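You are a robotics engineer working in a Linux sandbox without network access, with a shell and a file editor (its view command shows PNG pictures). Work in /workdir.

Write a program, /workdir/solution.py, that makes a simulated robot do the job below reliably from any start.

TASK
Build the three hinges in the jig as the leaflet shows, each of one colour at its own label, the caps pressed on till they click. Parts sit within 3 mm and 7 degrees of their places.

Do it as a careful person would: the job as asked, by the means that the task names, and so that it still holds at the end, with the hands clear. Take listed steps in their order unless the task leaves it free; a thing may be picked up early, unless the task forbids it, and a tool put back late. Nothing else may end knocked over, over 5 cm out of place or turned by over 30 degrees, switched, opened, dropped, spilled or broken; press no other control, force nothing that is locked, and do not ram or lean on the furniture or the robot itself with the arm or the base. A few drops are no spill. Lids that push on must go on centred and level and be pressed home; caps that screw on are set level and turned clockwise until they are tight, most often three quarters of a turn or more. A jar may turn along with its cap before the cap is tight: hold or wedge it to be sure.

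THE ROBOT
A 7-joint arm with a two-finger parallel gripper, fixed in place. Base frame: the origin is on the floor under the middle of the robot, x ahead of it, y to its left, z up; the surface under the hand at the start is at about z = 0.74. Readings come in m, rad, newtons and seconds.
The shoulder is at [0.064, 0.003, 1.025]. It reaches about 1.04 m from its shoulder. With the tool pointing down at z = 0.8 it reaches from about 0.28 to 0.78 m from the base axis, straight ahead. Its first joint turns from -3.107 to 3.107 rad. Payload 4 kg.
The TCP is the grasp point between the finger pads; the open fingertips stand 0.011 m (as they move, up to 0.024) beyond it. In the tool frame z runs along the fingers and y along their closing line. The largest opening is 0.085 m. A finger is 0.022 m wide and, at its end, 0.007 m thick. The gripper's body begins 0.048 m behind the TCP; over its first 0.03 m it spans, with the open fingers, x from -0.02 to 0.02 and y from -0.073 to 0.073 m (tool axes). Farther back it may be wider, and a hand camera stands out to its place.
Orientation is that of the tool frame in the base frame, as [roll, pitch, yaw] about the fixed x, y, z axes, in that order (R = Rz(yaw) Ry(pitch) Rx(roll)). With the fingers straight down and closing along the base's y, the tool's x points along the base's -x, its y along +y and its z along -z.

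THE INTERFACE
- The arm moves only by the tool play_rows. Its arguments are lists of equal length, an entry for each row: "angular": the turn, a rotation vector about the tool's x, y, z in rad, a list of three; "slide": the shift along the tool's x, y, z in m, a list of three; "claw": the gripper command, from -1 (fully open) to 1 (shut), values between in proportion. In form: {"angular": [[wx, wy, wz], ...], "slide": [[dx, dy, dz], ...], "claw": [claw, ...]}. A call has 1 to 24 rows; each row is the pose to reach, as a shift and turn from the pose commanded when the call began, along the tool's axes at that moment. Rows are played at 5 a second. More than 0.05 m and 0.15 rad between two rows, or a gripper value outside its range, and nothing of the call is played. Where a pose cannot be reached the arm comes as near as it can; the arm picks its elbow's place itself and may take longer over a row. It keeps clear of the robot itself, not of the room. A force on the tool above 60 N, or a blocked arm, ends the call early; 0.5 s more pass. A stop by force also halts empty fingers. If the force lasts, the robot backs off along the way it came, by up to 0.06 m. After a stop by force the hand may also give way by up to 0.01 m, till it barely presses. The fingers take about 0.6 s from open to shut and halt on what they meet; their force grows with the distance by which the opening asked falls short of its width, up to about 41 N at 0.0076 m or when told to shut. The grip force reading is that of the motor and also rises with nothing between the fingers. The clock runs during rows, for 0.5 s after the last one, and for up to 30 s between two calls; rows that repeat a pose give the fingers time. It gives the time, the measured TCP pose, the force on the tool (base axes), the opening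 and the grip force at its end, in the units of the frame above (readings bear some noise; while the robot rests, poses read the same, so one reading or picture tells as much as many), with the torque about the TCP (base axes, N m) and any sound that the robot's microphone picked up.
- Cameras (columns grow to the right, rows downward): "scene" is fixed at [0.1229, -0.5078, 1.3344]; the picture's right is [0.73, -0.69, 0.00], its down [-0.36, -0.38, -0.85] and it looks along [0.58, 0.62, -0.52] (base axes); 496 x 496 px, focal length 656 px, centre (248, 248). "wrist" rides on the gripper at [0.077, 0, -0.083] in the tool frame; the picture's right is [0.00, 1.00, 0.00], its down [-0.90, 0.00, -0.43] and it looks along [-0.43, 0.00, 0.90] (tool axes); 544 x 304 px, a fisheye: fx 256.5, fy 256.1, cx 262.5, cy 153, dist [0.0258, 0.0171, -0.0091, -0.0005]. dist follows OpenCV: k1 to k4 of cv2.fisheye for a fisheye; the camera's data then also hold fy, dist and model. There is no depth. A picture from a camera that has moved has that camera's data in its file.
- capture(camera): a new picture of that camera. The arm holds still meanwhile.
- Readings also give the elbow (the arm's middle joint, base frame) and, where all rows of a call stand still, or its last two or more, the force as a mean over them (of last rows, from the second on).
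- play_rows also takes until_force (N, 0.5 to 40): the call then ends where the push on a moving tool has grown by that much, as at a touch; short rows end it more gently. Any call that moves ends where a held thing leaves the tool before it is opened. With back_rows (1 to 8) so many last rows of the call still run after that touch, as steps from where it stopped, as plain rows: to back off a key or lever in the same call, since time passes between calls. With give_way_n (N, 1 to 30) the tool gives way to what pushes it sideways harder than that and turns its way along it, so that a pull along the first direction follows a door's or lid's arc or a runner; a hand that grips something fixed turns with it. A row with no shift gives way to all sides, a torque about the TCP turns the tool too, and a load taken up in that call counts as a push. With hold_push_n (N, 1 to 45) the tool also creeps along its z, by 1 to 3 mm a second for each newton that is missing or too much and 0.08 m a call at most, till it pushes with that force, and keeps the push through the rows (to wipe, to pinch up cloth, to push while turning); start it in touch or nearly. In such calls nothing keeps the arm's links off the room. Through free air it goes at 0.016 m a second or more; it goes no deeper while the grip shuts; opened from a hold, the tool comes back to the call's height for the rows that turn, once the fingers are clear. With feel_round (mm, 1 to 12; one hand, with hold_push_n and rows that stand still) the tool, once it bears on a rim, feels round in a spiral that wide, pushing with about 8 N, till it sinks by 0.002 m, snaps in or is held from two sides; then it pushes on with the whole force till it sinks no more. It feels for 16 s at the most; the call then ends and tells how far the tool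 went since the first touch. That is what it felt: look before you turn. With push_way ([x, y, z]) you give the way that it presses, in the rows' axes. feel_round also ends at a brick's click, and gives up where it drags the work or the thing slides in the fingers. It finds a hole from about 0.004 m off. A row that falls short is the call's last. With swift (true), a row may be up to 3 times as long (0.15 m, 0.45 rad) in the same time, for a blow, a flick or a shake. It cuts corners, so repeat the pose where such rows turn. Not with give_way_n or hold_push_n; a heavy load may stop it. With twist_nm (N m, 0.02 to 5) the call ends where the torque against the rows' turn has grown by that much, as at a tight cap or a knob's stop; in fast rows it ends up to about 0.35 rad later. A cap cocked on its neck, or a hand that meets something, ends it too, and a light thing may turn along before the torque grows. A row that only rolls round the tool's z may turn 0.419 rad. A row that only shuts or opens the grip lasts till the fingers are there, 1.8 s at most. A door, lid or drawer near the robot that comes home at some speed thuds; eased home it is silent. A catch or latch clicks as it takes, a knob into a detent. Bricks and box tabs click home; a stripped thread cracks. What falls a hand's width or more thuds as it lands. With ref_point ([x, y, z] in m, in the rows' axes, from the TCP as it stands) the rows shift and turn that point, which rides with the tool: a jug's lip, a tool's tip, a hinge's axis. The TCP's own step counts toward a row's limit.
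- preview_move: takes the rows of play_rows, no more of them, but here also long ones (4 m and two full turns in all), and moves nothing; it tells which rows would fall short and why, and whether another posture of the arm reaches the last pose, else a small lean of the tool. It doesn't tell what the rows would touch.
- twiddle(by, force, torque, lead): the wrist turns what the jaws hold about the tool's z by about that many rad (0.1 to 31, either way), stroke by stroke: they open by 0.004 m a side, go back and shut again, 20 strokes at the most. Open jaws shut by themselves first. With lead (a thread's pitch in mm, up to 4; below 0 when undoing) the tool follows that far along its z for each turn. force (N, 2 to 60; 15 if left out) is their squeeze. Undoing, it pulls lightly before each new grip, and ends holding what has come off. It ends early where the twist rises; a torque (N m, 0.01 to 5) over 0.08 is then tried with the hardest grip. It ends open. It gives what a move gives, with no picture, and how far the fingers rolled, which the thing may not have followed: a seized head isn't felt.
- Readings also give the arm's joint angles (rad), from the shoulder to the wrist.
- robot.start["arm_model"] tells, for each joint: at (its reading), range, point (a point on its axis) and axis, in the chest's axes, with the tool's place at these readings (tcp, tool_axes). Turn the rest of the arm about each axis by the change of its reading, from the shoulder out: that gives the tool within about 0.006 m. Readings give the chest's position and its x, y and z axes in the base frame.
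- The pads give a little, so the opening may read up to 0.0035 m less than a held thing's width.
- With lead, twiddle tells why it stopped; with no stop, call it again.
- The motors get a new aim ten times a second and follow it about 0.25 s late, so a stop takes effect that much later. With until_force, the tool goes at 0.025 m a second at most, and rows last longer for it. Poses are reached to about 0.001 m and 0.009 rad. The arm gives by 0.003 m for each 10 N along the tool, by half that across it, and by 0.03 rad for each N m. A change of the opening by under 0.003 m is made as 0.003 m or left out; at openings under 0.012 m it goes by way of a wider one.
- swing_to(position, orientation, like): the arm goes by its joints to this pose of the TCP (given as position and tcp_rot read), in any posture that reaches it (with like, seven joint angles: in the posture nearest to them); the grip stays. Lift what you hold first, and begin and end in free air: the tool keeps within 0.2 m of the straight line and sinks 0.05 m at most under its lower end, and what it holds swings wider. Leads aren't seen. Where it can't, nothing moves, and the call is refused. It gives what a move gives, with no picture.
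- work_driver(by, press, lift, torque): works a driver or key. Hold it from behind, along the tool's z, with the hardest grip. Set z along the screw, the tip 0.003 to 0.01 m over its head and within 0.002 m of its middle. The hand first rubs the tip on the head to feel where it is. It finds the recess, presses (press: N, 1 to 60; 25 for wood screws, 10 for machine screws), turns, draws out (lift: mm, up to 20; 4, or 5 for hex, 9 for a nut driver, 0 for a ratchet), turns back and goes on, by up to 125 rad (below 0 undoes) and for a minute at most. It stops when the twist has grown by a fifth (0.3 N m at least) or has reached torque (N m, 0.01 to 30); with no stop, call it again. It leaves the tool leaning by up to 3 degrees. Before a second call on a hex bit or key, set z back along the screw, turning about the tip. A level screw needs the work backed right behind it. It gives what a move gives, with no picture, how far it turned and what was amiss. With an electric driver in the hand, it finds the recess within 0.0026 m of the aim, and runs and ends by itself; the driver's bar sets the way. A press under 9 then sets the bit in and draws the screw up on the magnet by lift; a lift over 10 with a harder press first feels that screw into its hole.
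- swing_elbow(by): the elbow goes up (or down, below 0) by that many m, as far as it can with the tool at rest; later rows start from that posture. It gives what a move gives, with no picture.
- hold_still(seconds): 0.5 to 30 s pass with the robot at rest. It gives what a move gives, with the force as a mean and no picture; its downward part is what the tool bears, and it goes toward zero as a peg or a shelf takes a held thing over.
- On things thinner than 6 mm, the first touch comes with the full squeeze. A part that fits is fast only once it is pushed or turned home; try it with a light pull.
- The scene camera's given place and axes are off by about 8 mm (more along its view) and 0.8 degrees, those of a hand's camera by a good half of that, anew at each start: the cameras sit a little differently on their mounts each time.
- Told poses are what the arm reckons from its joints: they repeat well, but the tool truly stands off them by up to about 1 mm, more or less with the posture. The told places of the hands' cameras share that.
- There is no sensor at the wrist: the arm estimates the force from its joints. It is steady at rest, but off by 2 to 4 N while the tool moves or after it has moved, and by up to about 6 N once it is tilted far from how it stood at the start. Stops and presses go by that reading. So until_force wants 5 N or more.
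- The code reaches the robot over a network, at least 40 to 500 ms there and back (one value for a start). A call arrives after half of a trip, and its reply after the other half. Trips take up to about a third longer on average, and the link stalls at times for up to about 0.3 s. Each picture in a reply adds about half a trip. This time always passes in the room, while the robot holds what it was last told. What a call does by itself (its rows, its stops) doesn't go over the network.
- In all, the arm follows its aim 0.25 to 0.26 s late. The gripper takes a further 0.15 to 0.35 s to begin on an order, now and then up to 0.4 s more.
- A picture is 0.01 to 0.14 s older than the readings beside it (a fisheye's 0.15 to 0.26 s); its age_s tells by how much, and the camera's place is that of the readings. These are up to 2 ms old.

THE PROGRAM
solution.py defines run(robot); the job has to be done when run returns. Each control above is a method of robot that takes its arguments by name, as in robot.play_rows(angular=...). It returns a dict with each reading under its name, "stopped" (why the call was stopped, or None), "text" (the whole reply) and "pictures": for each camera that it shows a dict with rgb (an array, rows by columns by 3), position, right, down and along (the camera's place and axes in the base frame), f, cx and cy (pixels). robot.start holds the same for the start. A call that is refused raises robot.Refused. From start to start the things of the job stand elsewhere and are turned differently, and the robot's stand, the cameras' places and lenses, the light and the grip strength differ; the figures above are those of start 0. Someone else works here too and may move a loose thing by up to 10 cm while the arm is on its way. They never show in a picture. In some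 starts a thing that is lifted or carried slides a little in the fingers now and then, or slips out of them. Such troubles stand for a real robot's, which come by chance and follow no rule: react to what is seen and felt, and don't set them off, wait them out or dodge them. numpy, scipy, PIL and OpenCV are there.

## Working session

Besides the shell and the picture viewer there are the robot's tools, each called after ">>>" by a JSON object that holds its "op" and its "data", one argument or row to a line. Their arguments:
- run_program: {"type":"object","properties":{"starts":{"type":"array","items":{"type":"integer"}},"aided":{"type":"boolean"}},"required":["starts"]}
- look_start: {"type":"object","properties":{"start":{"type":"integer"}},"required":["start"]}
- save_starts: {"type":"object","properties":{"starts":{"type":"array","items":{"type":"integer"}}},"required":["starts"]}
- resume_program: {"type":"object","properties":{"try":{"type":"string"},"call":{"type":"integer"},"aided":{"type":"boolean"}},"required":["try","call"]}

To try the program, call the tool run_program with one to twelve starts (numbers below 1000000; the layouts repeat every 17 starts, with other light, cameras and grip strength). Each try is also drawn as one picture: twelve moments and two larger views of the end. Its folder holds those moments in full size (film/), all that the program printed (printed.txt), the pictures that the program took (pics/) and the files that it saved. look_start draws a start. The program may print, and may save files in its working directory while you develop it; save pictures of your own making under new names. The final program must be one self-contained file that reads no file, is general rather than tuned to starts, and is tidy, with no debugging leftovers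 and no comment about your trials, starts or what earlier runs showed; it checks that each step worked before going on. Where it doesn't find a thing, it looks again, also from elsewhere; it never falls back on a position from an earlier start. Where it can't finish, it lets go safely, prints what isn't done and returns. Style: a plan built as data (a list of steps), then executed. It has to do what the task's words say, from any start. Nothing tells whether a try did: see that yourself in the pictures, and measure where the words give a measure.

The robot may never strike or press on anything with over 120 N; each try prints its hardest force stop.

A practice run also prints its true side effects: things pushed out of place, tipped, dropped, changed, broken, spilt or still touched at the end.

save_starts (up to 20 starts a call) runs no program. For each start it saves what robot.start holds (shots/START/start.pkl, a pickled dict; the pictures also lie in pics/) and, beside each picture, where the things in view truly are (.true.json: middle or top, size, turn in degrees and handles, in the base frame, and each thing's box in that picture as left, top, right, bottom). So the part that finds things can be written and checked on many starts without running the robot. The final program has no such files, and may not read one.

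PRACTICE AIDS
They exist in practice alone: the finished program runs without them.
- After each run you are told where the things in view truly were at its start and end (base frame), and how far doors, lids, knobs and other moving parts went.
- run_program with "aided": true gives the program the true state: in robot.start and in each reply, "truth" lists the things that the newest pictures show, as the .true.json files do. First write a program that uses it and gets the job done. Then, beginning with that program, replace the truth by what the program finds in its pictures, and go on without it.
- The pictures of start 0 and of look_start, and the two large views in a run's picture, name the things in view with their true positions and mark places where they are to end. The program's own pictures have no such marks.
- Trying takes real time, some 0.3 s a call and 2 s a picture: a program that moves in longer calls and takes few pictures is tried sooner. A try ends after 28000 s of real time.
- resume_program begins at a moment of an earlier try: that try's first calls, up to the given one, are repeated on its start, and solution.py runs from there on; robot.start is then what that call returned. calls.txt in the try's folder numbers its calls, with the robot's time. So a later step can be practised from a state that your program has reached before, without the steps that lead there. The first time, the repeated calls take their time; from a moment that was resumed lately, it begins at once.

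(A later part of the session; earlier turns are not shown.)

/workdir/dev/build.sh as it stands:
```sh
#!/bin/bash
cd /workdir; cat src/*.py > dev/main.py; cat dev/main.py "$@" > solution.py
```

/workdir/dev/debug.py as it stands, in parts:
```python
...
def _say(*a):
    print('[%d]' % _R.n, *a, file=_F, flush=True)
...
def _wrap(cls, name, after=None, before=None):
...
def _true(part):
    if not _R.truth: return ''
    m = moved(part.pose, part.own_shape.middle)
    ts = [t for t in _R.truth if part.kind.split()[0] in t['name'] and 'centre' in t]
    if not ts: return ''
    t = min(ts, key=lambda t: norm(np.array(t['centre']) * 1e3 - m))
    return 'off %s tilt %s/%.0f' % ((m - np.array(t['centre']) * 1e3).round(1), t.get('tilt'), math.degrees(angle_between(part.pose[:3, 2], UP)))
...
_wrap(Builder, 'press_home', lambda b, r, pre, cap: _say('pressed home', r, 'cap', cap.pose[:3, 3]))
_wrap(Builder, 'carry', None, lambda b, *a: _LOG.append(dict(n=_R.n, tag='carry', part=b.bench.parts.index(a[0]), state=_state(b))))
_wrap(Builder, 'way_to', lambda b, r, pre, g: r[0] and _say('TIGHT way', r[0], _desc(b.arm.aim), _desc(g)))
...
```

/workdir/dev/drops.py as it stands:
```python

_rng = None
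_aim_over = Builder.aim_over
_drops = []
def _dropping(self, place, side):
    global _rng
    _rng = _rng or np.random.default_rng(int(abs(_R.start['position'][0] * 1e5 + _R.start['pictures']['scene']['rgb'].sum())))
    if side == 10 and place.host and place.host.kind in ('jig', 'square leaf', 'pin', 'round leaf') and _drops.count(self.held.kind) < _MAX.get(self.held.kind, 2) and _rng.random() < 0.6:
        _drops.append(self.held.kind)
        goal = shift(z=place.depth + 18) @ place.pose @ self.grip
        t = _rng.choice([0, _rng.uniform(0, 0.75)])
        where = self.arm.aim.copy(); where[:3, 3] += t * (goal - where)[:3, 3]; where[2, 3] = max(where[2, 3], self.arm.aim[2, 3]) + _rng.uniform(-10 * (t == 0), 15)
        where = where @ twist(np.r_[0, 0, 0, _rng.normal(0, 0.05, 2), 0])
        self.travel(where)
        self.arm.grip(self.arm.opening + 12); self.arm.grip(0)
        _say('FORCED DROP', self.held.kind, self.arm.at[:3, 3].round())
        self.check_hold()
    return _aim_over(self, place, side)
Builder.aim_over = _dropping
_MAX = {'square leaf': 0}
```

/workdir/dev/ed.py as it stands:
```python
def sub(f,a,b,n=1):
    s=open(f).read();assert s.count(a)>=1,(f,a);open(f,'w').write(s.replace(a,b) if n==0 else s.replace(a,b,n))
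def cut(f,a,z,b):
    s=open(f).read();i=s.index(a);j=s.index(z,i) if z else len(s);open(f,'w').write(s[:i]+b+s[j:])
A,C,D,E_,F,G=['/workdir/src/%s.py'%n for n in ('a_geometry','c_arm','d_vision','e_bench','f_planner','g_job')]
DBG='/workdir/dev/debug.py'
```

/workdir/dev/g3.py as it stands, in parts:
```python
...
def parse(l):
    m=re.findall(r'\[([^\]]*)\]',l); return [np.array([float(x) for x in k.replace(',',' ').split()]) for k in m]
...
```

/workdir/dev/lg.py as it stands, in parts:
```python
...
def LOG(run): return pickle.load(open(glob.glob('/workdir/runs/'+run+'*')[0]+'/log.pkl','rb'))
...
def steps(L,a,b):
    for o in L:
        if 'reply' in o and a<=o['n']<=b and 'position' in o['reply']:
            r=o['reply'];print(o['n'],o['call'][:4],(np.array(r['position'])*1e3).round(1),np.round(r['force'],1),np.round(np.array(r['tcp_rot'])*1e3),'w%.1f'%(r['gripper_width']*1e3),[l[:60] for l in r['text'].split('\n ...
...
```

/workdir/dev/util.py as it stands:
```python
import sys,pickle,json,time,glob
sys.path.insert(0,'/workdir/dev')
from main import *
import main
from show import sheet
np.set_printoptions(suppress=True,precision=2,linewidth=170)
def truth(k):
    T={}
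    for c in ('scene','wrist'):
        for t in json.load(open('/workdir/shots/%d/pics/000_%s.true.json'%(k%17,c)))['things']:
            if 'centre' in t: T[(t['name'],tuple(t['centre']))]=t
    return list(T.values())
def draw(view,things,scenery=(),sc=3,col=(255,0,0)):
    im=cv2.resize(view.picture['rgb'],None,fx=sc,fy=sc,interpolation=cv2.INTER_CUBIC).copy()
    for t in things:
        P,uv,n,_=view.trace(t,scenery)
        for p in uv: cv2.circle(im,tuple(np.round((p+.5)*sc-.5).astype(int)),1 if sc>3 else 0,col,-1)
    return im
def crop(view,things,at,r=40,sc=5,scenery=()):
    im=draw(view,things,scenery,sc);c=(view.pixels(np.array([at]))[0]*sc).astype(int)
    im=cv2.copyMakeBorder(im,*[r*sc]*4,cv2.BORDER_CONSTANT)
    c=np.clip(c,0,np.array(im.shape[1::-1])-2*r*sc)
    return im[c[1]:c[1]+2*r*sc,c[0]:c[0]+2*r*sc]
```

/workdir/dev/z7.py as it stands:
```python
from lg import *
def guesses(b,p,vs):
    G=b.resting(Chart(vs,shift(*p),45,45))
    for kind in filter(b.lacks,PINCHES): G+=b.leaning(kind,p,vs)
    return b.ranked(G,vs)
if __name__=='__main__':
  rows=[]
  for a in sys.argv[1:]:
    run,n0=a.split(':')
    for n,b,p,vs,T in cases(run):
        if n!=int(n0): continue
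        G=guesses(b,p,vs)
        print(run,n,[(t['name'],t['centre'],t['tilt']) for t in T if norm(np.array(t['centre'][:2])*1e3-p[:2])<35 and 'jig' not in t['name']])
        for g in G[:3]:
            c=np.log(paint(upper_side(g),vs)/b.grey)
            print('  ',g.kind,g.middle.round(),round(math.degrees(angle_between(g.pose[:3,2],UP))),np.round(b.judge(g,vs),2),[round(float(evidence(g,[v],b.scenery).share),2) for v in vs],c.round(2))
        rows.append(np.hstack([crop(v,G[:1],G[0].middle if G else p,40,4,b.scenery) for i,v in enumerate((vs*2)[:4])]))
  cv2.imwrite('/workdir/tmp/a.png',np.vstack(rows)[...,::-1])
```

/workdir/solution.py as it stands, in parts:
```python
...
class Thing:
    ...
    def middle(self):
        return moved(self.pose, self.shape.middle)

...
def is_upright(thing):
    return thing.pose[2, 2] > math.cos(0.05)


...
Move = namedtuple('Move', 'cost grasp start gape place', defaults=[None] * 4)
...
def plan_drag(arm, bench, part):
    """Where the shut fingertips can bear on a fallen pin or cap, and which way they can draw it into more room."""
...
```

View /workdir/tmp/a.png

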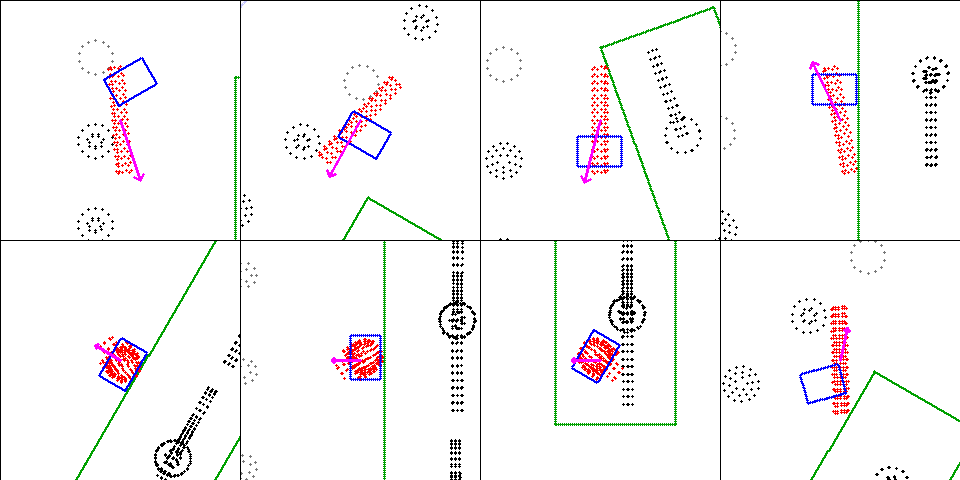

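```bash
cd /workdir && cat >> dev/drops.py <<'E'

_plan_move = plan_move
_dragged = []
def plan_move(arm, bench, part, seat=None):
    if seat and part.kind in ('pin', 'cap') and not is_upright(part) and _dragged.count(part.kind) < min(_drops.count(part.kind), 1) and plan_drag(arm, bench, part):
        _dragged.append(part.kind); _say('FORCED DRAG'); return Move(math.inf)
    return _plan_move(arm, bench, part, seat)
E
dev/py - <<'E'
from ed import *
sub(DBG,"_wrap(Builder, 'carry',","_wrap(Builder, 'drag', lambda b, r, pre, p: _say('dragged', p.kind, 'from', pre.round(), 'to', p.middle.round(), _true(p)), lambda b, p: p.middle)\n_wrap(Arm, 'touch_down', lambda a, r, pre, g, t: _say('touched down', r, (a.at - g)[:3, 3], 'force', a.force))\n_wrap(Builder, 'carry',")
E
bash dev/build.sh dev/debug.py dev/drops.py && dev/py -c "import ast;ast.parse(open('/workdir/solution.py').read())" && echo ok
```

```text
ok
```

>>> {"op": "run_program", "data": {
  "starts": [174,178,191,197,203,209],
  "aided": true
}}

```text
start 174: the program ran to its end; ended at 3058 s after 1602 calls; force stops 0; side effects: none; picture: runs/022_start174/film.png
truly, at the start (base frame, m): hinge jig middle [0.369, -0.621, 0.761], turned -120.0 degrees; square hinge leaf middle [0.541, -0.356, 0.768], turned 164.0 degrees; hinge pin middle [0.446, -0.389, 0.776], turned -135.0 degrees; bearing washer middle [0.352, -0.482, 0.761], turned -135.0 degrees; round hinge leaf middle [0.305, -0.859, 0.746], turned -128.0 degrees; square hinge leaf middle [0.476, -0.31, 0.768], turned -3.0 degrees; hinge pin middle [0.416, -0.419, 0.776], turned -135.0 degrees; bearing washer middle [0.318, -0.516, 0.761], turned -135.0 degrees; round hinge leaf middle [0.14, -0.784, 0.768], turned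 -135.0 degrees; square hinge leaf middle [0.634, -0.377, 0.768], turned 133.0 degrees; hinge pin middle [0.386, -0.448, 0.776], turned -135.0 degrees; bearing washer middle [0.284, -0.55, 0.761], turned -135.0 degrees; round hinge leaf middle [0.098, -0.662, 0.768], turned 71.0 degrees; hinge cap middle [0.22, -0.614, 0.762], turned -135.0 degrees; hinge cap middle [0.179, -0.697, 0.759], turned -130.0 degrees; hinge cap middle [0.25, -0.584, 0.762], turned -135.0 degrees
truly, at the end (base frame, m): hinge jig middle [0.369, -0.621, 0.761], turned -120.0 degrees; square hinge leaf middle [0.418, -0.549, 0.778], turned -120.0 degrees; bearing washer middle [0.377, -0.62, 0.798], turned -133.0 degrees; round hinge leaf middle [0.435, -0.52, 0.819], turned 60.0 degrees; square hinge leaf middle [0.368, -0.635, 0.778], turned -120.0 degrees; bearing washer middle [0.427, -0.534, 0.798], turned -132.0 degrees; round hinge leaf middle [0.385, -0.607, 0.819], turned 59.0 degrees; square hinge leaf middle [0.317, -0.722, 0.778], turned -120.0 degrees; bearing washer middle [0.327, -0.707, 0.798], turned -110.0 degrees; round hinge leaf middle [0.335, -0.693, 0.819], turned 59.0 degrees; hinge cap middle [0.427, -0.534, 0.842], turned -89.0 degrees; hinge cap middle [0.378, -0.62, 0.842], turned -173.0 degrees; hinge cap middle [0.327, -0.707, 0.842], turned 179.0 degrees; hinge kit board middle [0.382, -0.552, 0.753], turned -135.0 degrees
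put the pin on hinge 2: the pin slipped out of the hand
put the pin on hinge 2: the pin slipped out of the hand
put the pin on hinge 2: the pin slipped out of the hand
put the washer on hinge 1: the washer slipped out of the hand
put the washer on hinge 1: the washer slipped out of the hand
put the round leaf on hinge 1: the round leaf slipped out of the hand
put the round leaf on hinge 1: the round leaf slipped out of the hand
put the cap on hinge 2: the cap slipped out of the hand
put the cap on hinge 2: the cap slipped out of the hand
The three hinges are built.

start 178: the program ran to its end; ended at 2976 s after 1404 calls; force stops 0; side effects: none; picture: runs/022_start178/film.png
truly, at the start (base frame, m): hinge jig middle [0.66, 0.05, 0.761], turned -95.0 degrees; square hinge leaf middle [0.697, 0.398, 0.768], turned -86.0 degrees; hinge pin middle [0.59, 0.24, 0.776], turned -90.0 degrees; bearing washer middle [0.59, 0.108, 0.761], turned -90.0 degrees; round hinge leaf middle [0.72, -0.166, 0.768], turned 26.0 degrees; square hinge leaf middle [0.548, 0.28, 0.768], turned -147.0 degrees; hinge pin middle [0.59, 0.198, 0.776], turned -90.0 degrees; bearing washer middle [0.59, 0.06, 0.761], turned -90.0 degrees; round hinge leaf middle [0.621, -0.192, 0.768], turned 93.0 degrees; square hinge leaf middle [0.797, 0.364, 0.768], turned -108.0 degrees; hinge pin middle [0.59, 0.156, 0.776], turned -90.0 degrees; bearing washer middle [0.59, 0.012, 0.761], turned -90.0 degrees; round hinge leaf middle [0.568, -0.182, 0.768], turned -126.0 degrees; hinge cap middle [0.59, -0.079, 0.762], turned -90.0 degrees; hinge cap middle [0.59, -0.122, 0.762], turned -90.0 degrees; hinge cap middle [0.59, -0.036, 0.762], turned -90.0 degrees
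truly, at the end (base frame, m): hinge jig middle [0.66, 0.05, 0.761], turned -95.0 degrees; square hinge leaf middle [0.673, 0.136, 0.778], turned -95.0 degrees; hinge pin middle [0.658, -0.045, 0.8], turned -132.0 degrees; bearing washer middle [0.658, -0.045, 0.798], turned -104.0 degrees; round hinge leaf middle [0.677, 0.17, 0.819], turned 85.0 degrees; square hinge leaf middle [0.665, 0.036, 0.778], turned -95.0 degrees; bearing washer middle [0.667, 0.054, 0.798], turned -80.0 degrees; round hinge leaf middle [0.626, 0.219, 0.756], turned 32.0 degrees; square hinge leaf middle [0.657, -0.063, 0.778], turned -95.0 degrees; hinge pin middle [0.666, 0.054, 0.8], turned -94.0 degrees; bearing washer middle [0.675, 0.154, 0.799], turned 83.0 degrees; round hinge leaf middle [0.568, -0.182, 0.768], turned -126.0 degrees; hinge cap middle [0.59, -0.079, 0.762], turned -90.0 degrees; hinge cap middle [0.59, -0.122, 0.762], turned -90.0 degrees; hinge cap middle [0.59, -0.036, 0.762], turned -90.0 degrees; hinge kit board middle [0.66, 0.08, 0.753], turned -90.0 degrees
put the pin on hinge 1: the pin slipped out of the hand
put the pin on hinge 1: the pin slipped out of the hand
put the washer on hinge 1: the washer slipped out of the hand
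put the washer on hinge 3: the washer slipped out of the hand
put the round leaf on hinge 2: the round leaf slipped out of the hand
put the round leaf on hinge 2: the round leaf slipped out of the hand
put the round leaf on hinge 2: the round leaf slipped out of the hand
put the round leaf on hinge 2: the hand finds no way to take the round leaf
put the round leaf on hinge 2: the hand finds no way to take the round leaf
put the round leaf on hinge 2: the hand finds no way to take the round leaf
put the round leaf on hinge 2: no round leaf is to be found
put the round leaf on hinge 2: the hand finds no way to take the round leaf
put the round leaf on hinge 2: the hand finds no way to take the round leaf
put the round leaf on hinge 2: the hand finds no way to take the round leaf
Not done: put the round leaf on hinge 2; put the round leaf on hinge 3; put the cap on hinge 1; put the cap on hinge 2; put the cap on hinge 3; take the hand away

start 191: the program ran to its end; ended at 4573 s after 2666 calls; force stops 0; side effects: none; picture: runs/022_start191/film.png
truly, at the start (base frame, m): hinge jig middle [0.369, -0.621, 0.761], turned -120.0 degrees; square hinge leaf middle [0.541, -0.356, 0.768], turned 164.0 degrees; hinge pin middle [0.445, -0.389, 0.776], turned -135.0 degrees; bearing washer middle [0.352, -0.482, 0.761], turned -135.0 degrees; round hinge leaf middle [0.305, -0.859, 0.746], turned -128.0 degrees; square hinge leaf middle [0.475, -0.31, 0.768], turned -3.0 degrees; hinge pin middle [0.416, -0.419, 0.776], turned -135.0 degrees; bearing washer middle [0.318, -0.516, 0.761], turned -135.0 degrees; round hinge leaf middle [0.14, -0.784, 0.768], turned -136.0 degrees; square hinge leaf middle [0.634, -0.377, 0.768], turned 133.0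 degrees; hinge pin middle [0.386, -0.448, 0.776], turned -135.0 degrees; bearing washer middle [0.284, -0.55, 0.761], turned -135.0 degrees; round hinge leaf middle [0.098, -0.662, 0.768], turned 71.0 degrees; hinge cap middle [0.22, -0.614, 0.762], turned -135.0 degrees; hinge cap middle [0.179, -0.697, 0.759], turned -130.0 degrees; hinge cap middle [0.25, -0.584, 0.762], turned -135.0 degrees
truly, at the end (base frame, m): hinge jig middle [0.369, -0.621, 0.761], turned -120.0 degrees; square hinge leaf middle [0.418, -0.549, 0.778], turned -120.0 degrees; hinge pin middle [0.427, -0.534, 0.8], turned 157.0 degrees; bearing washer middle [0.352, -0.482, 0.761], turned -135.0 degrees; round hinge leaf middle [0.219, -0.439, 0.758], turned -31.0 degrees; square hinge leaf middle [0.367, -0.635, 0.778], turned -121.0 degrees; hinge pin middle [0.389, -0.556, 0.798], turned -136.0 degrees; bearing washer middle [0.318, -0.516, 0.761], turned -135.0 degrees; round hinge leaf middle [0.14, -0.784, 0.768], turned -135.0 degrees; square hinge leaf middle [0.317, -0.721, 0.778], turned -120.0 degrees; hinge pin middle [0.377, -0.62, 0.8], turned -136.0 degrees; bearing washer middle [0.284, -0.55, 0.761], turned -135.0 degrees; round hinge leaf middle [0.098, -0.662, 0.768], turned 71.0 degrees; hinge cap middle [0.22, -0.615, 0.762], turned -135.0 degrees; hinge cap middle [0.189, -0.645, 0.762], turned -158.0 degrees; hinge cap middle [0.25, -0.584, 0.762], turned -135.0 degrees
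put the pin on hinge 1: the pin slipped out of the hand
put the pin on hinge 2: the pin slipped out of the hand
put the pin on hinge 3: the pin is not where it should be
put the pin on hinge 3: the hand finds no way to take the pin
put the pin on hinge 3: no pin is to be found
put the pin on hinge 3: no pin is to be found
put the pin on hinge 3: no pin is to be found
put the pin on hinge 3: no pin is to be found
put the pin on hinge 3: no pin is to be found
put the pin on hinge 3: no pin is to be found
put the pin on hinge 3: no pin is to be found
put the pin on hinge 3: the hand finds no way to take the pin
Not done: put the pin on hinge 3; put the washer on hinge 1; put the washer on hinge 2; put the washer on hinge 3; put the round leaf on hinge 1; put the round leaf on hinge 2; put the round leaf on hinge 3; put the cap on hinge 1; put the cap on hinge 2; put the cap on hinge 3; take the hand away

start 197: the program ran to its end; ended at 2214 s after 1134 calls; force stops 0; side effects: none; picture: runs/022_start197/film.png
truly, at the start (base frame, m): hinge jig middle [0.634, -0.05, 0.761], turned -79.0 degrees; square hinge leaf middle [0.618, 0.208, 0.768], turned -118.0 degrees; hinge pin middle [0.54, 0.14, 0.776], turned -90.0 degrees; bearing washer middle [0.54, 0.008, 0.761], turned -90.0 degrees; round hinge leaf middle [0.725, -0.348, 0.768], turned 108.0 degrees; square hinge leaf middle [0.488, 0.221, 0.768], turned -92.0 degrees; hinge pin middle [0.54, 0.098, 0.776], turned -90.0 degrees; bearing washer middle [0.54, -0.04, 0.761], turned -90.0 degrees; round hinge leaf middle [0.63, -0.312, 0.768], turned -149.0 degrees; square hinge leaf middle [0.72, 0.219, 0.768], turned -103.0 degrees; hinge pin middle [0.54, 0.056, 0.776],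 turned -90.0 degrees; bearing washer middle [0.54, -0.088, 0.761], turned -90.0 degrees; round hinge leaf middle [0.532, -0.375, 0.768], turned 85.0 degrees; hinge cap middle [0.54, -0.179, 0.762], turned -90.0 degrees; hinge cap middle [0.54, -0.222, 0.762], turned -90.0 degrees; hinge cap middle [0.54, -0.136, 0.762], turned -90.0 degrees
truly, at the end (base frame, m): hinge jig middle [0.634, -0.05, 0.761], turned -79.0 degrees; square hinge leaf middle [0.623, 0.037, 0.778], turned -79.0 degrees; round hinge leaf middle [0.618, 0.07, 0.819], turned 100.0 degrees; square hinge leaf middle [0.643, -0.062, 0.778], turned -79.0 degrees; bearing washer middle [0.658, -0.143, 0.798], turned -109.0 degrees; round hinge leaf middle [0.636, -0.029, 0.819], turned 101.0 degrees; square hinge leaf middle [0.662, -0.16, 0.778], turned -79.0 degrees; round hinge leaf middle [0.656, -0.127, 0.819], turned 101.0 degrees; hinge cap middle [0.62, 0.055, 0.842], turned -19.0 degrees; hinge cap middle [0.639, -0.045, 0.842], turned -147.0 degrees; hinge cap middle [0.659, -0.142, 0.842], turned -93.0 degrees; hinge kit board middle [0.61, -0.02, 0.753], turned -90.0 degrees; hinge leaflet middle [0.875, 0.004, 0.873], turned -88.0 degrees
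put the pin on hinge 1: the pin slipped out of the hand
put the pin on hinge 1: the pin slipped out of the hand
put the washer on hinge 2: the washer slipped out of the hand
put the washer on hinge 2: the washer slipped out of the hand
put the round leaf on hinge 1: the round leaf slipped out of the hand
put the round leaf on hinge 2: the round leaf slipped out of the hand
put the cap on hinge 2: the cap slipped out of the hand
put the cap on hinge 2: the cap slipped out of the hand
The three hinges are built.

start 203: the program ran to its end; ended at 2398 s after 1166 calls; force stops 0; side effects: none; picture: runs/022_start203/film.png
truly, at the start (base frame, m): hinge jig middle [0.668, 0.006, 0.761], turned -70.0 degrees; square hinge leaf middle [0.576, 0.259, 0.768], turned 109.0 degrees; hinge pin middle [0.54, 0.19, 0.776], turned -90.0 degrees; bearing washer middle [0.54, 0.058, 0.761], turned -90.0 degrees; round hinge leaf middle [0.692, -0.23, 0.768], turned 82.0 degrees; square hinge leaf middle [0.466, 0.26, 0.752], turned 19.0 degrees; hinge pin middle [0.54, 0.148, 0.776], turned -90.0 degrees; bearing washer middle [0.54, 0.01, 0.761], turned -90.0 degrees; round hinge leaf middle [0.661, -0.332, 0.768], turned 165.0 degrees; square hinge leaf middle [0.691, 0.277, 0.768], turned -11.0 degrees; hinge pin middle [0.54, 0.106, 0.776], turned -90.0 degrees; bearing washer middle [0.54, -0.038, 0.761], turned -90.0 degrees; round hinge leaf middle [0.501, -0.267, 0.768], turned 113.0 degrees; hinge cap middle [0.54, -0.129, 0.762], turned -90.0 degrees; hinge cap middle [0.563, -0.207, 0.759], turned 19.0 degrees; hinge cap middle [0.54, -0.086, 0.762], turned -90.0 degrees
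truly, at the end (base frame, m): hinge jig middle [0.668, 0.006, 0.761], turned -70.0 degrees; square hinge leaf middle [0.644, 0.089, 0.778], turned -70.0 degrees; bearing washer middle [0.707, -0.081, 0.798], turned -100.0 degrees; round hinge leaf middle [0.633, 0.121, 0.819], turned 110.0 degrees; square hinge leaf middle [0.678, -0.004, 0.778], turned -70.0 degrees; bearing washer middle [0.672, 0.012, 0.798], turned -84.0 degrees; round hinge leaf middle [0.667, 0.028, 0.819], turned 109.0 degrees; square hinge leaf middle [0.713, -0.098, 0.778], turned -69.0 degrees; bearing washer middle [0.638, 0.106, 0.798], turned -174.0 degrees; round hinge leaf middle [0.701, -0.067, 0.819], turned 111.0 degrees; hinge cap middle [0.638, 0.106, 0.842], turned -69.0 degrees; hinge cap middle [0.672, 0.013, 0.842], turned -95.0 degrees; hinge cap middle [0.706, -0.081, 0.842], turned 178.0 degrees; hinge kit board middle [0.61, 0.03, 0.753], turned -90.0 degrees; hinge leaflet middle [0.878, 0.037, 0.873], turned -89.0 degrees
put the pin on hinge 1: the pin slipped out of the hand
put the pin on hinge 2: the pin slipped out of the hand
put the washer on hinge 1: the washer slipped out of the hand
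put the washer on hinge 1: the washer slipped out of the hand
put the round leaf on hinge 3: the round leaf slipped out of the hand
put the round leaf on hinge 3: the round leaf slipped out of the hand
put the cap on hinge 1: the cap slipped out of the hand
put the cap on hinge 3: the cap slipped out of the hand
The three hinges are built.

start 209: the program ran to its end; ended at 3959 s after 2087 calls; force stops 0; side effects: none; picture: runs/022_start209/film.png
truly, at the start (base frame, m): hinge jig middle [0.556, 0.465, 0.761], turned 145.0 degrees; square hinge leaf middle [0.369, 0.641, 0.768], turned -86.0 degrees; hinge pin middle [0.389, 0.516, 0.776], turned -45.0 degrees; bearing washer middle [0.482, 0.423, 0.761], turned -45.0 degrees; round hinge leaf middle [0.872, 0.273, 0.768], turned 67.0 degrees; square hinge leaf middle [0.325, 0.443, 0.746], turned -63.0 degrees; hinge pin middle [0.418, 0.487, 0.776], turned -45.0 degrees; bearing washer middle [0.516, 0.389, 0.761], turned -45.0 degrees; round hinge leaf middle [0.779, 0.273, 0.768], turned 118.0 degrees; square hinge leaf middle [0.419, 0.688, 0.768], turned 53.0 degrees; hinge pin middle [0.448, 0.457, 0.776], turned -45.0 degrees; bearing washer middle [0.55, 0.355, 0.761], turned -45.0 degrees; round hinge leaf middle [0.703, 0.112, 0.768], turned -31.0 degrees; hinge cap middle [0.614, 0.291, 0.762], turned -45.0 degrees; hinge cap middle [0.696, 0.261, 0.759], turned -42.0 degrees; hinge cap middle [0.584, 0.321, 0.762], turned -45.0 degrees
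truly, at the end (base frame, m): hinge jig middle [0.556, 0.466, 0.761], turned 145.0 degrees; square hinge leaf middle [0.624, 0.411, 0.778], turned 146.0 degrees; bearing washer middle [0.639, 0.401, 0.798], turned -69.0 degrees; round hinge leaf middle [0.652, 0.392, 0.819], turned -35.0 degrees; square hinge leaf middle [0.542, 0.468, 0.778], turned 146.0 degrees; bearing washer middle [0.474, 0.515, 0.798], turned -33.0 degrees; round hinge leaf middle [0.57, 0.449, 0.819], turned -34.0 degrees; square hinge leaf middle [0.459, 0.525, 0.778], turned 146.0 degrees; bearing washer middle [0.557, 0.458, 0.798], turned -1.0 degrees; round hinge leaf middle [0.487, 0.506, 0.819], turned -35.0 degrees; hinge cap middle [0.64, 0.401, 0.842], turned 98.0 degrees; hinge cap middle [0.557, 0.458, 0.842], turned 141.0 degrees; hinge cap middle [0.474, 0.515, 0.842], turned -19.0 degrees; hinge kit board middle [0.551, 0.453, 0.753], turned -45.0 degrees
put the pin on hinge 2: the pin slipped out of the hand
put the pin on hinge 2: the pin slipped out of the hand
put the pin on hinge 3: the pin is not where it should be
put the washer on hinge 1: the washer slipped out of the hand
put the washer on hinge 1: the washer slipped out of the hand
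put the round leaf on hinge 2: the round leaf slipped out of the hand
put the round leaf on hinge 2: the round leaf slipped out of the hand
put the cap on hinge 1: the cap slipped out of the hand
put the cap on hinge 1: the cap slipped out of the hand
The three hinges are built.
```

```bash
cd /workdir && grep -h -A4 "FORCED DRAG" runs/022_*/trace.txt | cut -c1-150 | grep -v '^--' | grep -v "touch \[" | head -60; echo; grep -n "" runs/022_start178/trace.txt | sed -n '/FORCED DROP round/,$p' | cut -c1-150 | grep -v "TROUBLE in [cm]" | head -50
```

```text
[408] FORCED DRAG
[416] touched down True [-0.15 -0.62 -1.48] force [-2.8 -0.5  4.7]
[418] dragged pin from [ 404. -365.  753.] to [ 374. -355.  753.] off [-30.1   8.   -1.3] tilt 90/82
[433] recognise [ 374. -355.  752.] 6s []
[465] search 0 known 14 hints [[404, -364, 754], [410, -364, 0], [233, -427, 0], [375, -651, 0], [364, -701, 754], [380, -636, 776]]
[1277] FORCED DRAG
[1284] touched down True [-0.15 -1.5   1.15] force [-1.   1.7  9.2]
[1286] dragged cap from [ 172. -659.  761.] to [ 160. -666.  761.] off [-12.   -7.3   0.3] tilt 145/139
[1303] recognise [ 160. -666.  762.] 9s ['cap e0.64 off [0.2 0.3 0.7] tilt 163/180']
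[1303] plan c9.0 g1.3 w18 r678 p-25 h15 -> r521 p61 h0 None
[202] FORCED DRAG
[209] touched down True [ 0.11 -0.26 -0.6 ] force [-1.   0.1  8.6]
[211] dragged pin from [598. 167. 754.] to [584. 175. 754.] off [-15.3   8.9  -0.3] tilt 90/90
[230] recognise [584. 175. 762.] 6s ['pin e0.59 off [-0.8  1.4 -0.1] tilt 90/90']
[230] plan c9.3 g1.9 w8 r644 p0 h-14 -> r522 p-0 h120 None
[217] FORCED DRAG
[224] touched down True [ 0.66  0.47 -1.71] force [-2.1 -0.6  6. ]
[226] dragged pin from [520. 211. 756.] to [489. 216. 756.] off [-32.1   7.1   2.3] tilt 90/84
[245] recognise [489. 216. 762.] 6s []
[265] recognise [519. 217. 762.] 5s ['pin e0.59 off [-1.2  0.2 -0.3] tilt 90/90']
[943] FORCED DRAG
[951] touched down True [ 1.18 -0.71 -0.49] force [-0.6 -0.1  5.7]
[953] dragged cap from [ 587. -219.  759.] to [ 601. -219.  759.] off [13.7 -0.2 -0.1] tilt 94/94
[970] recognise [ 601. -219.  762.] 14s ['cap e0.78 off [-0.4  0.3 -0.1] tilt 94/94']
[970] plan c3.6 g1.2 w18 r617 p-37 h-147 -> r581 p57 h60 cap holder
[350] FORCED DRAG
[357] touched down True [ 1.37  1.47 -1.28] force [0.2 1.  5.3]
[359] dragged pin from [582. 232. 755.] to [571. 263. 755.] off [-9.5 29.7  0.6] tilt 90/90
[378] recognise [571. 263. 763.] 5s []
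[396] recognise [587. 235. 763.] 5s ['pin e0.57 off [ 0.9 -0.5  0.6] tilt 90/90']
[1083] FORCED DRAG
[1092] touched down True [ 1.51  0.63 -0.96] force [-1.7  3.5  5. ]
[1094] dragged cap from [ 557. -102.  760.] to [ 569. -109.  760.] off [11.9 -8.5  0.8] tilt 94/94
[1109] recognise [ 569. -109.  763.] 13s ['cap e0.76 off [-0.1 -1.3  0.8] tilt 94/94']
[1109] plan c2.5 g0.8 w18 r579 p53 h103 -> r564 p-41 h-75 cap holder
[432] FORCED DRAG
[440] touched down True [ 0.18  0.5  -1.53] force [-3.6  0.4  6. ]
[442] dragged pin from [532. 405. 754.] to [500. 404. 754.] off [-32.4  -2.4   0.3] tilt 90/90
[455] recognise [500. 404. 763.] 7s []
[470] recognise [531. 405. 763.] 7s ['pin e0.53 off [0.4 0.  0.5] tilt 90/90']
[1662] FORCED DRAG
[1669] touched down True [ 0.71  0.37 -1.31] force [-1.5 -0.3  4.1]
[1671] dragged cap from [644. 317. 759.] to [658. 317. 759.] off [13.5 -0.3  0.5] tilt 94/94
[1691] recognise [658. 317. 763.] 13s ['cap e0.66 off [ 0.4 -0.5  0.5] tilt 94/94']
[1691] plan c5.8 g0.5 w18 r726 p-4 h-47 -> r517 p4 h-30 None

210:[836] FORCED DROP round leaf [451. 360. 843.]
211:[836] TROUBLE in lower_into the round leaf slipped out of the hand
214:[838] ===== round leaf 1
215:[855] recognise [444. 346. 752.] 28s []
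216:[893] search 0 known 14 hints [[436, 402, 746], [456, 398, 0], [675, 72, 0], [666, -30, 0]]
217:[910] recognise [436. 402. 752.] 26s ['round leaf e0.78 off [-1.   0.6  0.3] tilt 90/90']
218:[910] plan c5.7 g3.2 w48 r597 p-33 h63 -> r592 p57 h-50 None
219:[914] locate [ 0.17 -0.18  0.  ] e0.84 off [-0.9  0.4  0.3] tilt 90/90
220:[919]     touch [438.5 405.1 761. ]
221:[921] floor felt -0.6 at off [-0.1 -0.6  0.4]
222:[923] picked w 48.7 grip change [-0.08  0.   -0.55  0.   -0.    0.  ]
223:[929] in hand foot [ 0.08  0.   -1.27] turn [11.59  1.04 -1.28] e0.83 off [-1.2  1.   0.8] tilt 1/1
224:[929] host shift [0. 0. 0.] goal [452.89 381.98 760.75]
225:[934] lowered: foot off [-0.23 -0.04  0.82] force [4.6 2.5 5.6] w 48.4
226:[936] plan c0.5 g0.4 w18 r576 p0 h30 -> r668 p-0 h85 pin
227:[943] locate [ 0.51 -0.12 -0.  ] e0.80 off [-0.6  0.1 -0. ] tilt 0/0
228:[949] picked w 17.1 grip change [0.54 0.   0.15 0.   0.   0.  ]
229:[951]     ['heard: thud', 'stopped in row 9: the held thing left the tool; the commanded pose is now the measured one'] [620.9 179.5 899.9]
230:[952] TROUBLE in lower_into the round leaf slipped out of the hand
233:[954] ===== round leaf 1
234:[972] recognise [627. 193. 762.] 32s []
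235:[994] recognise [626. 219. 762.] 25s ['round leaf e0.70 off [-0.2  0.3  0.3] tilt 90/89']
236:[994] TROUBLE in drag the hand finds no way to take the round leaf
239:[996] ===== round leaf 1
240:[1016] recognise [626. 219. 762.] 27s ['round leaf e0.68 off [-0.2  0.4  0.2] tilt 90/90']
241:[1016] TROUBLE in drag the hand finds no way to take the round leaf
244:[1018] ===== round leaf 1
245:[1038] recognise [626. 219. 762.] 23s ['round leaf e0.69 off [0.  0.4 0.2] tilt 90/90']
246:[1038] TROUBLE in drag the hand finds no way to take the round leaf
249:[1040] ===== round leaf 1
250:[1060] recognise [626. 219. 762.] 25s []
251:[1099] search 0 known 14 hints [[617, 208, 0], [629, 240, 0], [677, 72, 0]]
252:[1114] recognise [617. 208. 762.] 25s []
253:[1134] recognise [629. 240. 762.] 35s []
254:[1154] recognise [677.  72. 784.] 33s []
255:[1218] search 1 known 14 hints []
256:[1306] search 2 known 14 hints []
258:[1308] ===== round leaf 1
259:[1345] search 0 known 14 hints [[626, 219, 756], [617, 208, 0], [629, 240, 0], [677, 72, 0]]
260:[1360] recognise [626. 219. 762.] 31s ['round leaf e0.69 off [-0.1  0.4  0.2] tilt 90/90']
261:[1360] TROUBLE in drag the hand finds no way to take the round leaf
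264:[1362] ===== round leaf 1
265:[1381] recognise [626. 219. 762.] 34s ['round leaf e0.71 off [-0.1  0.3  0.2] tilt 90/90']
266:[1381] TROUBLE in drag the hand finds no way to take the round leaf
269:[1383] ===== round leaf 1
270:[1401] recognise [626. 219. 762.] 32s ['round leaf e0.69 off [-0.1  0.4  0.2] tilt 90/90']
271:[1401] TROUBLE in drag the hand finds no way to take the round leaf
274:[1404] real time 3176.467604160309
```

```bash
cd /workdir && grep -n "" runs/022_start191/trace.txt | sed -n '/FORCED DROP pin/,$p' | cut -c1-150 | grep -v "TROUBLE in [cm]" | grep -v "recognise.*\[\]$" | sed -n '8,48p'
```

```text
87:[392] in hand foot [ 0.05 -0.21 -0.03] turn [4.69 2.45 0.37] e0.72 off [ 0.3 -0.7  0.2] tilt 0/0
88:[392] host shift [-0.21 -0.2   0.  ] goal [ 428.52 -536.65  826.66]
89:[397] lowered: foot off [ 0.2  -0.41  0.14] force [0.8 3.  4.5] w 7.9
90:[401] seat True [-0.09 -0.23  0.    3.44 -4.97  0.1 ] e0.63 off [-0.6  0.6  0.5] tilt 0/0
91:[401] ===== pin 1
92:[401] plan c0.6 g0.4 w8 r588 p8 h-90 -> r723 p8 h-60 square leaf
93:[406] locate [0.23 0.04 0.  ] e0.75 off [-0.7  0.8  0.4] tilt 0/0
94:[412] picked w 7.9 grip change [-0.17  0.   -0.26  0.   -0.    0.  ]
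95:[415] FORCED DROP pin [ 389. -551.  872.]
96:[415] TROUBLE in lower_into the pin slipped out of the hand
99:[417] ===== pin 1
101:[463] search 0 known 14 hints [[372, -654, 0], [232, -427, 0], [422, -568, 0]]
105:[509] plan c0.5 g0.4 w8 r589 p8 h-60 -> r723 p8 h-60 square leaf
106:[515] locate [ 0.24 -0.05 -0.  ] e0.66 off [-0.5 -0.1  0.4] tilt 0/0
107:[521] picked w 7.9 grip change [-0.56  0.   -0.09  0.   -0.    0.  ]
108:[524] in hand foot [-0.17  0.07 -0.01] turn [-3.2  -3.14 -7.36] e0.51 off [-0.8  0.9 -0.7] tilt 0/0
109:[524] host shift [0.02 0.03 0.  ] goal [ 374.96 -617.38  826.32]
110:[529] lowered: foot off [-0.25 -0.1  -0.73] force [-0.7  3.8 -0.9] w 7.9
111:[533] seat True [-0.06  0.08  0.   -6.56 -9.02  0.06] e0.60 off [-0.8  0.1  0.4] tilt 0/1
112:[533] ===== pin 2
113:[565] search 0 known 14 hints [[326, -806, 754], [372, -654, 0], [232, -427, 0], [323, -741, 0]]
114:[586] recognise [ 326. -806.  752.] 7s ['pin e0.38 off [ -38.6 -174.1  -45.4] tilt 0/54']
115:[586] plan c10.3 g1.4 w8 r856 p31 h-135 -> r514 p-8 h-60 None
116:[593] TROUBLE in locate the pin is not where it should be
117:[593] TROUBLE in pick the pin is not where it should be
120:[595] ===== pin 2
122:[649] search 0 known 14 hints [[330, -802, 754], [372, -654, 0], [232, -427, 0], [322, -742, 0]]
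123:[666] recognise [ 330. -802.  752.] 7s ['pin e0.56 off [ -34.4 -170.5  -52.7] tilt 0/57']
124:[666] TROUBLE in drag the hand finds no way to take the pin
127:[668] ===== pin 2
129:[722] search 0 known 14 hints [[374, -653, 0], [232, -427, 0], [323, -741, 0]]
133:[838] search 1 known 14 hints [[355, -632, 776]]
135:[943] search 2 known 14 hints []
137:[945] ===== pin 2
138:[976] search 0 known 14 hints [[352, -720, 754], [372, -654, 0], [232, -427, 0], [322, -742, 0]]
143:[1116] search 1 known 14 hints [[355, -632, 776]]
145:[1221] search 2 known 14 hints []
147:[1223] ===== pin 2
148:[1254] search 0 known 14 hints [[343, -736, 754], [232, -427, 0], [372, -654, 0], [322, -742, 0]]
153:[1393] search 1 known 14 hints []
154:[1482] search 2 known 14 hints []
```

```bash
cd /workdir && dev/py - <<'E'
from lg import *
for r,a,b in (('022_start178',204,211),('022_start197',945,953),('022_start209',435,442)):
    print(r);steps(LOG(r),a,b)
L=LOG('022_start191')
last=None
for o in L:
    if 'reply' in o and o['reply'].get('truth'):
        ps=[(t['centre'],t.get('tilt')) for t in o['reply']['truth'] if 'pin' in t['name'] and 'centre' in t and 'holder' not in t['name']]
        if 415<o['n']<470 or o['n'] in range(570,590): print(o['n'],ps)
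E
dev/py dev/z7.py 022_start178:994 022_start191:431 022_start191:666; sed -n 99,104p runs/022_start191/trace.txt | cut -c1-150
```

```text
022_start178
204 play [618.6 168.5 837.7] [ 0.9 -1.1  0.9] [-3138.     5.   782.] w0.0 
205 play [618.3 169.4 797.4] [-0.3 -1.   2.9] [-3140.     5.   784.] w0.0 
206 play [618.3 168.3 794.2] [-0.4  0.2  2.3] [3140.   -7.  784.] w0.0 
207 play [617.6 168.9 788. ] [1.1 0.1 2.6] [3140.   -5.  784.] w0.0 
208 play [617.6 168.8 784.5] [1.3 0.3 2.1] [3140.   -5.  784.] w0.0 
209 play [618.  168.5 781.4] [-1.   0.1  8.6] [3140.   -5.  784.] w0.0 
210 play [606.7 174.9 781.5] [ 4.8 -2.7  5.9] [3133.  -10.  784.] w0.0 
211 play [603.8 175.8 831.5] [ 1.   0.4 -0.3] [3140.   -7.  784.] w0.0 
022_start197
945 play [ 583.3 -220.4  844.8] [ 0.3 -0.4 -1.1] [3127.    0. -412.] w0.0 
946 play [ 584.  -220.1  845.5] [ 0.3 -1.  -0.8] [3136.   10. -523.] w0.0 
947 play [ 583.7 -220.7  806.1] [ 0.3 -0.1  0.1] [3136.   10. -522.] w0.0 
948 play [ 583.8 -220.   803.1] [ 0.7 -1.2 -0.5] [-3138.     1.  -522.] w0.0 
949 play [ 583.7 -221.1  797.8] [ 1.1 -0.2 -0.4] [-3138.     1.  -522.] w0.0 
950 play [ 584.1 -220.4  795.3] [ 0.6 -0.7 -0.4] [-3138.     1.  -522.] w0.0 
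951 play [ 585.3 -221.3  791.2] [-0.6 -0.1  5.7] [-3136.    -4.  -522.] w0.0 
952 play [ 598.7 -221.4  792.9] [-2.9  0.1  7.7] [-3140.     2.  -522.] w0.0 
953 play [ 599.4 -220.5  841.6] [ 0.1 -0.7 -0.6] [-3138.     2.  -522.] w0.0 
022_start209
435 play [545.9 410.3 837.8] [0.5 0.1 1.4] [-3140.     0.   260.] w0.0 
436 play [546.1 409.8 798. ] [ 1.2  0.2 -0.4] [-3140.     0.   262.] w0.0 
437 play [545.9 409.1 794.7] [ 0.   1.3 -1.1] [-3140.     0.   262.] w0.0 
438 play [546.3 409.8 788.4] [0.1 0.6 0.5] [-3140.     0.   262.] w0.0 
439 play [546.3 409.5 785.3] [0.7 0.1 1.8] [-3140.     0.   262.] w0.0 
440 play [546.6 410.  781.1] [-3.6  0.4  6. ] [-3138.    -2.   262.] w0.0 
441 play [515.4 409.4 780.5] [2.9 2.7 1.9] [-3141.    -5.   264.] w0.0 
442 play [514.4 408.  833.1] [-1.2  1.   0.1] [3140.    0.  262.] w0.0 
416 [([0.427, -0.534, 0.8], 0), ([0.389, -0.556, 0.798], 0), ([0.386, -0.448, 0.776], 0)]
417 [([0.427, -0.534, 0.8], 0), ([0.389, -0.556, 0.798], 0), ([0.386, -0.448, 0.776], 0)]
418 [([0.427, -0.534, 0.8], 0), ([0.389, -0.556, 0.798], 0), ([0.386, -0.448, 0.776], 0)]
419 [([0.427, -0.534, 0.8], 0), ([0.389, -0.556, 0.798], 0), ([0.386, -0.448, 0.776], 0)]
420 [([0.427, -0.534, 0.8], 0), ([0.389, -0.556, 0.798], 0), ([0.386, -0.448, 0.776], 0)]
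421 [([0.427, -0.534, 0.8], 0), ([0.389, -0.556, 0.798], 0), ([0.386, -0.448, 0.776], 0)]
422 [([0.427, -0.534, 0.8], 0), ([0.389, -0.556, 0.798], 0), ([0.386, -0.448, 0.776], 0)]
423 [([0.427, -0.534, 0.8], 0), ([0.389, -0.556, 0.798], 0), ([0.386, -0.448, 0.776], 0)]
424 [([0.427, -0.534, 0.8], 0), ([0.389, -0.556, 0.798], 0), ([0.386, -0.448, 0.776], 0)]
425 [([0.427, -0.534, 0.8], 0), ([0.389, -0.556, 0.798], 0), ([0.386, -0.448, 0.776], 0)]
426 [([0.427, -0.534, 0.8], 0), ([0.389, -0.556, 0.798], 0), ([0.386, -0.448, 0.776], 0)]
427 [([0.427, -0.534, 0.8], 0), ([0.389, -0.556, 0.798], 0), ([0.386, -0.448, 0.776], 0)]
428 [([0.427, -0.534, 0.8], 0), ([0.389, -0.556, 0.798], 0), ([0.386, -0.448, 0.776], 0)]
429 [([0.427, -0.534, 0.8], 0), ([0.389, -0.556, 0.798], 0), ([0.386, -0.448, 0.776], 0)]
430 [([0.427, -0.534, 0.8], 0), ([0.389, -0.556, 0.798], 0), ([0.386, -0.448, 0.776], 0)]
431 [([0.427, -0.534, 0.8], 0), ([0.389, -0.556, 0.798], 0), ([0.386, -0.448, 0.776], 0)]
432 [([0.427, -0.534, 0.8], 0), ([0.389, -0.556, 0.798], 0), ([0.386, -0.448, 0.776], 0)]
433 [([0.427, -0.534, 0.8], 0), ([0.389, -0.556, 0.798], 0), ([0.386, -0.448, 0.776], 0)]
434 [([0.427, -0.534, 0.8], 0), ([0.389, -0.556, 0.798], 0), ([0.386, -0.448, 0.776], 0)]
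435 [([0.427, -0.534, 0.8], 0), ([0.389, -0.556, 0.798], 0), ([0.386, -0.448, 0.776], 0)]
436 [([0.427, -0.534, 0.8], 0), ([0.389, -0.556, 0.798], 0), ([0.386, -0.448, 0.776], 0)]
437 [([0.427, -0.534, 0.8], 0), ([0.389, -0.556, 0.798], 0), ([0.386, -0.448, 0.776], 0)]
438 [([0.427, -0.534, 0.8], 0), ([0.389, -0.556, 0.798], 0), ([0.386, -0.448, 0.776], 0)]
439 [([0.427, -0.534, 0.8], 0), ([0.389, -0.556, 0.798], 0), ([0.386, -0.448, 0.776], 0)]
440 [([0.427, -0.534, 0.8], 0), ([0.389, -0.556, 0.798], 0), ([0.386, -0.448, 0.776], 0)]
441 [([0.427, -0.534, 0.8], 0), ([0.389, -0.556, 0.798], 0), ([0.386, -0.448, 0.776], 0)]
442 [([0.427, -0.534, 0.8], 0), ([0.389, -0.556, 0.798], 0), ([0.386, -0.448, 0.776], 0)]
443 [([0.427, -0.534, 0.8], 0), ([0.389, -0.556, 0.798], 0), ([0.386, -0.448, 0.776], 0)]
444 [([0.427, -0.534, 0.8], 0), ([0.389, -0.556, 0.798], 0), ([0.386, -0.448, 0.776], 0)]
445 [([0.427, -0.534, 0.8], 0), ([0.389, -0.556, 0.798], 0), ([0.386, -0.448, 0.776], 0)]
446 [([0.427, -0.534, 0.8], 0), ([0.389, -0.556, 0.798], 0), ([0.386, -0.448, 0.776], 0)]
447 [([0.427, -0.534, 0.8], 0), ([0.389, -0.556, 0.798], 0), ([0.386, -0.448, 0.776], 0)]
448 [([0.427, -0.534, 0.8], 0), ([0.389, -0.556, 0.798], 0), ([0.386, -0.448, 0.776], 0)]
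449 [([0.427, -0.534, 0.8], 0), ([0.389, -0.556, 0.798], 0), ([0.386, -0.448, 0.776], 0)]
450 [([0.427, -0.534, 0.8], 0), ([0.389, -0.556, 0.798], 0), ([0.386, -0.448, 0.776], 0)]
451 [([0.427, -0.534, 0.8], 0), ([0.389, -0.556, 0.798], 0), ([0.386, -0.448, 0.776], 0)]
452 [([0.427, -0.534, 0.8], 0), ([0.389, -0.556, 0.798], 0), ([0.386, -0.448, 0.776], 0)]
453 [([0.427, -0.534, 0.8], 0), ([0.389, -0.556, 0.798], 0), ([0.386, -0.448, 0.776], 0)]
454 [([0.427, -0.534, 0.8], 0), ([0.389, -0.556, 0.798], 0), ([0.386, -0.448, 0.776], 0)]
455 [([0.427, -0.534, 0.8], 0), ([0.389, -0.556, 0.798], 0), ([0.386, -0.448, 0.776], 0)]
456 [([0.427, -0.534, 0.8], 0), ([0.389, -0.556, 0.798], 0), ([0.386, -0.448, 0.776], 0)]
457 [([0.427, -0.534, 0.8], 0), ([0.389, -0.556, 0.798], 0), ([0.386, -0.448, 0.776], 0)]
458 [([0.427, -0.534, 0.8], 0), ([0.389, -0.556, 0.798], 0), ([0.386, -0.448, 0.776], 0)]
459 [([0.427, -0.534, 0.8], 0), ([0.389, -0.556, 0.798], 0), ([0.386, -0.448, 0.776], 0)]
460 [([0.427, -0.534, 0.8], 0), ([0.389, -0.556, 0.798], 0), ([0.386, -0.448, 0.776], 0)]
461 [([0.427, -0.534, 0.8], 0), ([0.389, -0.556, 0.798], 0), ([0.386, -0.448, 0.776], 0)]
462 [([0.427, -0.534, 0.8], 0), ([0.389, -0.556, 0.798], 0), ([0.386, -0.448, 0.776], 0)]
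463 [([0.427, -0.534, 0.8], 0), ([0.389, -0.556, 0.798], 0), ([0.386, -0.448, 0.776], 0)]
464 [([0.427, -0.534, 0.8], 0), ([0.389, -0.556, 0.798], 0), ([0.386, -0.448, 0.776], 0)]
465 [([0.427, -0.534, 0.8], 0), ([0.389, -0.556, 0.798], 0), ([0.386, -0.448, 0.776], 0)]
466 [([0.427, -0.534, 0.8], 0), ([0.389, -0.556, 0.798], 0), ([0.386, -0.448, 0.776], 0)]
467 [([0.427, -0.534, 0.8], 0), ([0.389, -0.556, 0.798], 0), ([0.386, -0.448, 0.776], 0)]
468 [([0.427, -0.534, 0.8], 0), ([0.389, -0.556, 0.798], 0), ([0.386, -0.448, 0.776], 0)]
469 [([0.427, -0.534, 0.8], 0), ([0.389, -0.556, 0.798], 0), ([0.386, -0.448, 0.776], 0)]
570 [([0.427, -0.534, 0.8], 0), ([0.389, -0.556, 0.798], 0), ([0.377, -0.62, 0.8], 0)]
571 [([0.427, -0.534, 0.8], 0), ([0.389, -0.556, 0.798], 0), ([0.377, -0.62, 0.8], 0)]
572 [([0.427, -0.534, 0.8], 0), ([0.389, -0.556, 0.798], 0), ([0.377, -0.62, 0.8], 0)]
573 [([0.427, -0.534, 0.8], 0), ([0.389, -0.556, 0.798], 0), ([0.377, -0.62, 0.8], 0)]
574 [([0.427, -0.534, 0.8], 0), ([0.389, -0.556, 0.798], 0), ([0.377, -0.62, 0.8], 0)]
575 [([0.427, -0.534, 0.8], 0), ([0.389, -0.556, 0.798], 0), ([0.377, -0.62, 0.8], 0)]
576 [([0.427, -0.534, 0.8], 0), ([0.389, -0.556, 0.798], 0), ([0.377, -0.62, 0.8], 0)]
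577 [([0.427, -0.534, 0.8], 0), ([0.389, -0.556, 0.798], 0), ([0.377, -0.62, 0.8], 0)]
578 [([0.427, -0.534, 0.8], 0), ([0.389, -0.556, 0.798], 0), ([0.377, -0.62, 0.8], 0)]
579 [([0.427, -0.534, 0.8], 0), ([0.389, -0.556, 0.798], 0), ([0.377, -0.62, 0.8], 0)]
580 [([0.427, -0.534, 0.8], 0), ([0.389, -0.556, 0.798], 0), ([0.377, -0.62, 0.8], 0)]
581 [([0.427, -0.534, 0.8], 0), ([0.389, -0.556, 0.798], 0), ([0.377, -0.62, 0.8], 0)]
582 [([0.427, -0.534, 0.8], 0), ([0.389, -0.556, 0.798], 0), ([0.377, -0.62, 0.8], 0)]
583 [([0.427, -0.534, 0.8], 0), ([0.389, -0.556, 0.798], 0), ([0.377, -0.62, 0.8], 0)]
584 [([0.427, -0.534, 0.8], 0), ([0.389, -0.556, 0.798], 0), ([0.377, -0.62, 0.8], 0)]
585 [([0.427, -0.534, 0.8], 0), ([0.389, -0.556, 0.798], 0), ([0.377, -0.62, 0.8], 0)]
586 [([0.427, -0.534, 0.8], 0), ([0.389, -0.556, 0.798], 0), ([0.377, -0.62, 0.8], 0)]
587 [([0.427, -0.534, 0.8], 0), ([0.389, -0.556, 0.798], 0), ([0.377, -0.62, 0.8], 0)]
588 [([0.427, -0.534, 0.8], 0), ([0.389, -0.556, 0.798], 0), ([0.377, -0.62, 0.8], 0)]
589 [([0.427, -0.534, 0.8], 0), ([0.389, -0.556, 0.798], 0), ([0.377, -0.62, 0.8], 0)]
022_start178 994 [('round hinge leaf', [0.626, 0.219, 0.756], 90)]
   round leaf [626. 219. 756.] 89 [  0.7  131.96] [0.81, 0.75, 0.7, 0.57] [ 0.   -0.29 -1.41]
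   round leaf [626. 219. 756.] 90 [  0.7  129.32] [0.81, 0.76, 0.68, 0.58] [ 0.   -0.29 -1.41]
   round leaf [626. 219. 756.] 90 [  0.7  129.21] [0.81, 0.76, 0.68, 0.57] [ 0.   -0.29 -1.41]
022_start191 666 []
   pin [ 343. -790.  747.] 57 [ 0.56 44.72] [0.58, 0.58, 0.51, 0.55] [-0.7  -0.66 -0.58]
   pin [ 343. -789.  756.] 54 [ 0.46 31.62] [0.24, 0.46, 0.59, 0.55] [-0.69 -0.63 -0.56]
   pin [ 350. -782.  756.] 54 [ 0.43 28.28] [0.2, 0.44, 0.52, 0.57] [-0.69 -0.63 -0.55]
[417] ===== pin 1
[432] recognise [ 388. -555.  784.] 6s []
[463] search 0 known 14 hints [[372, -654, 0], [232, -427, 0], [422, -568, 0]]
[479] recognise [ 372. -654.  784.] 6s []
[494] recognise [ 232. -427.  752.] 6s []
[509] recognise [ 422. -568.  784.] 6s []
```

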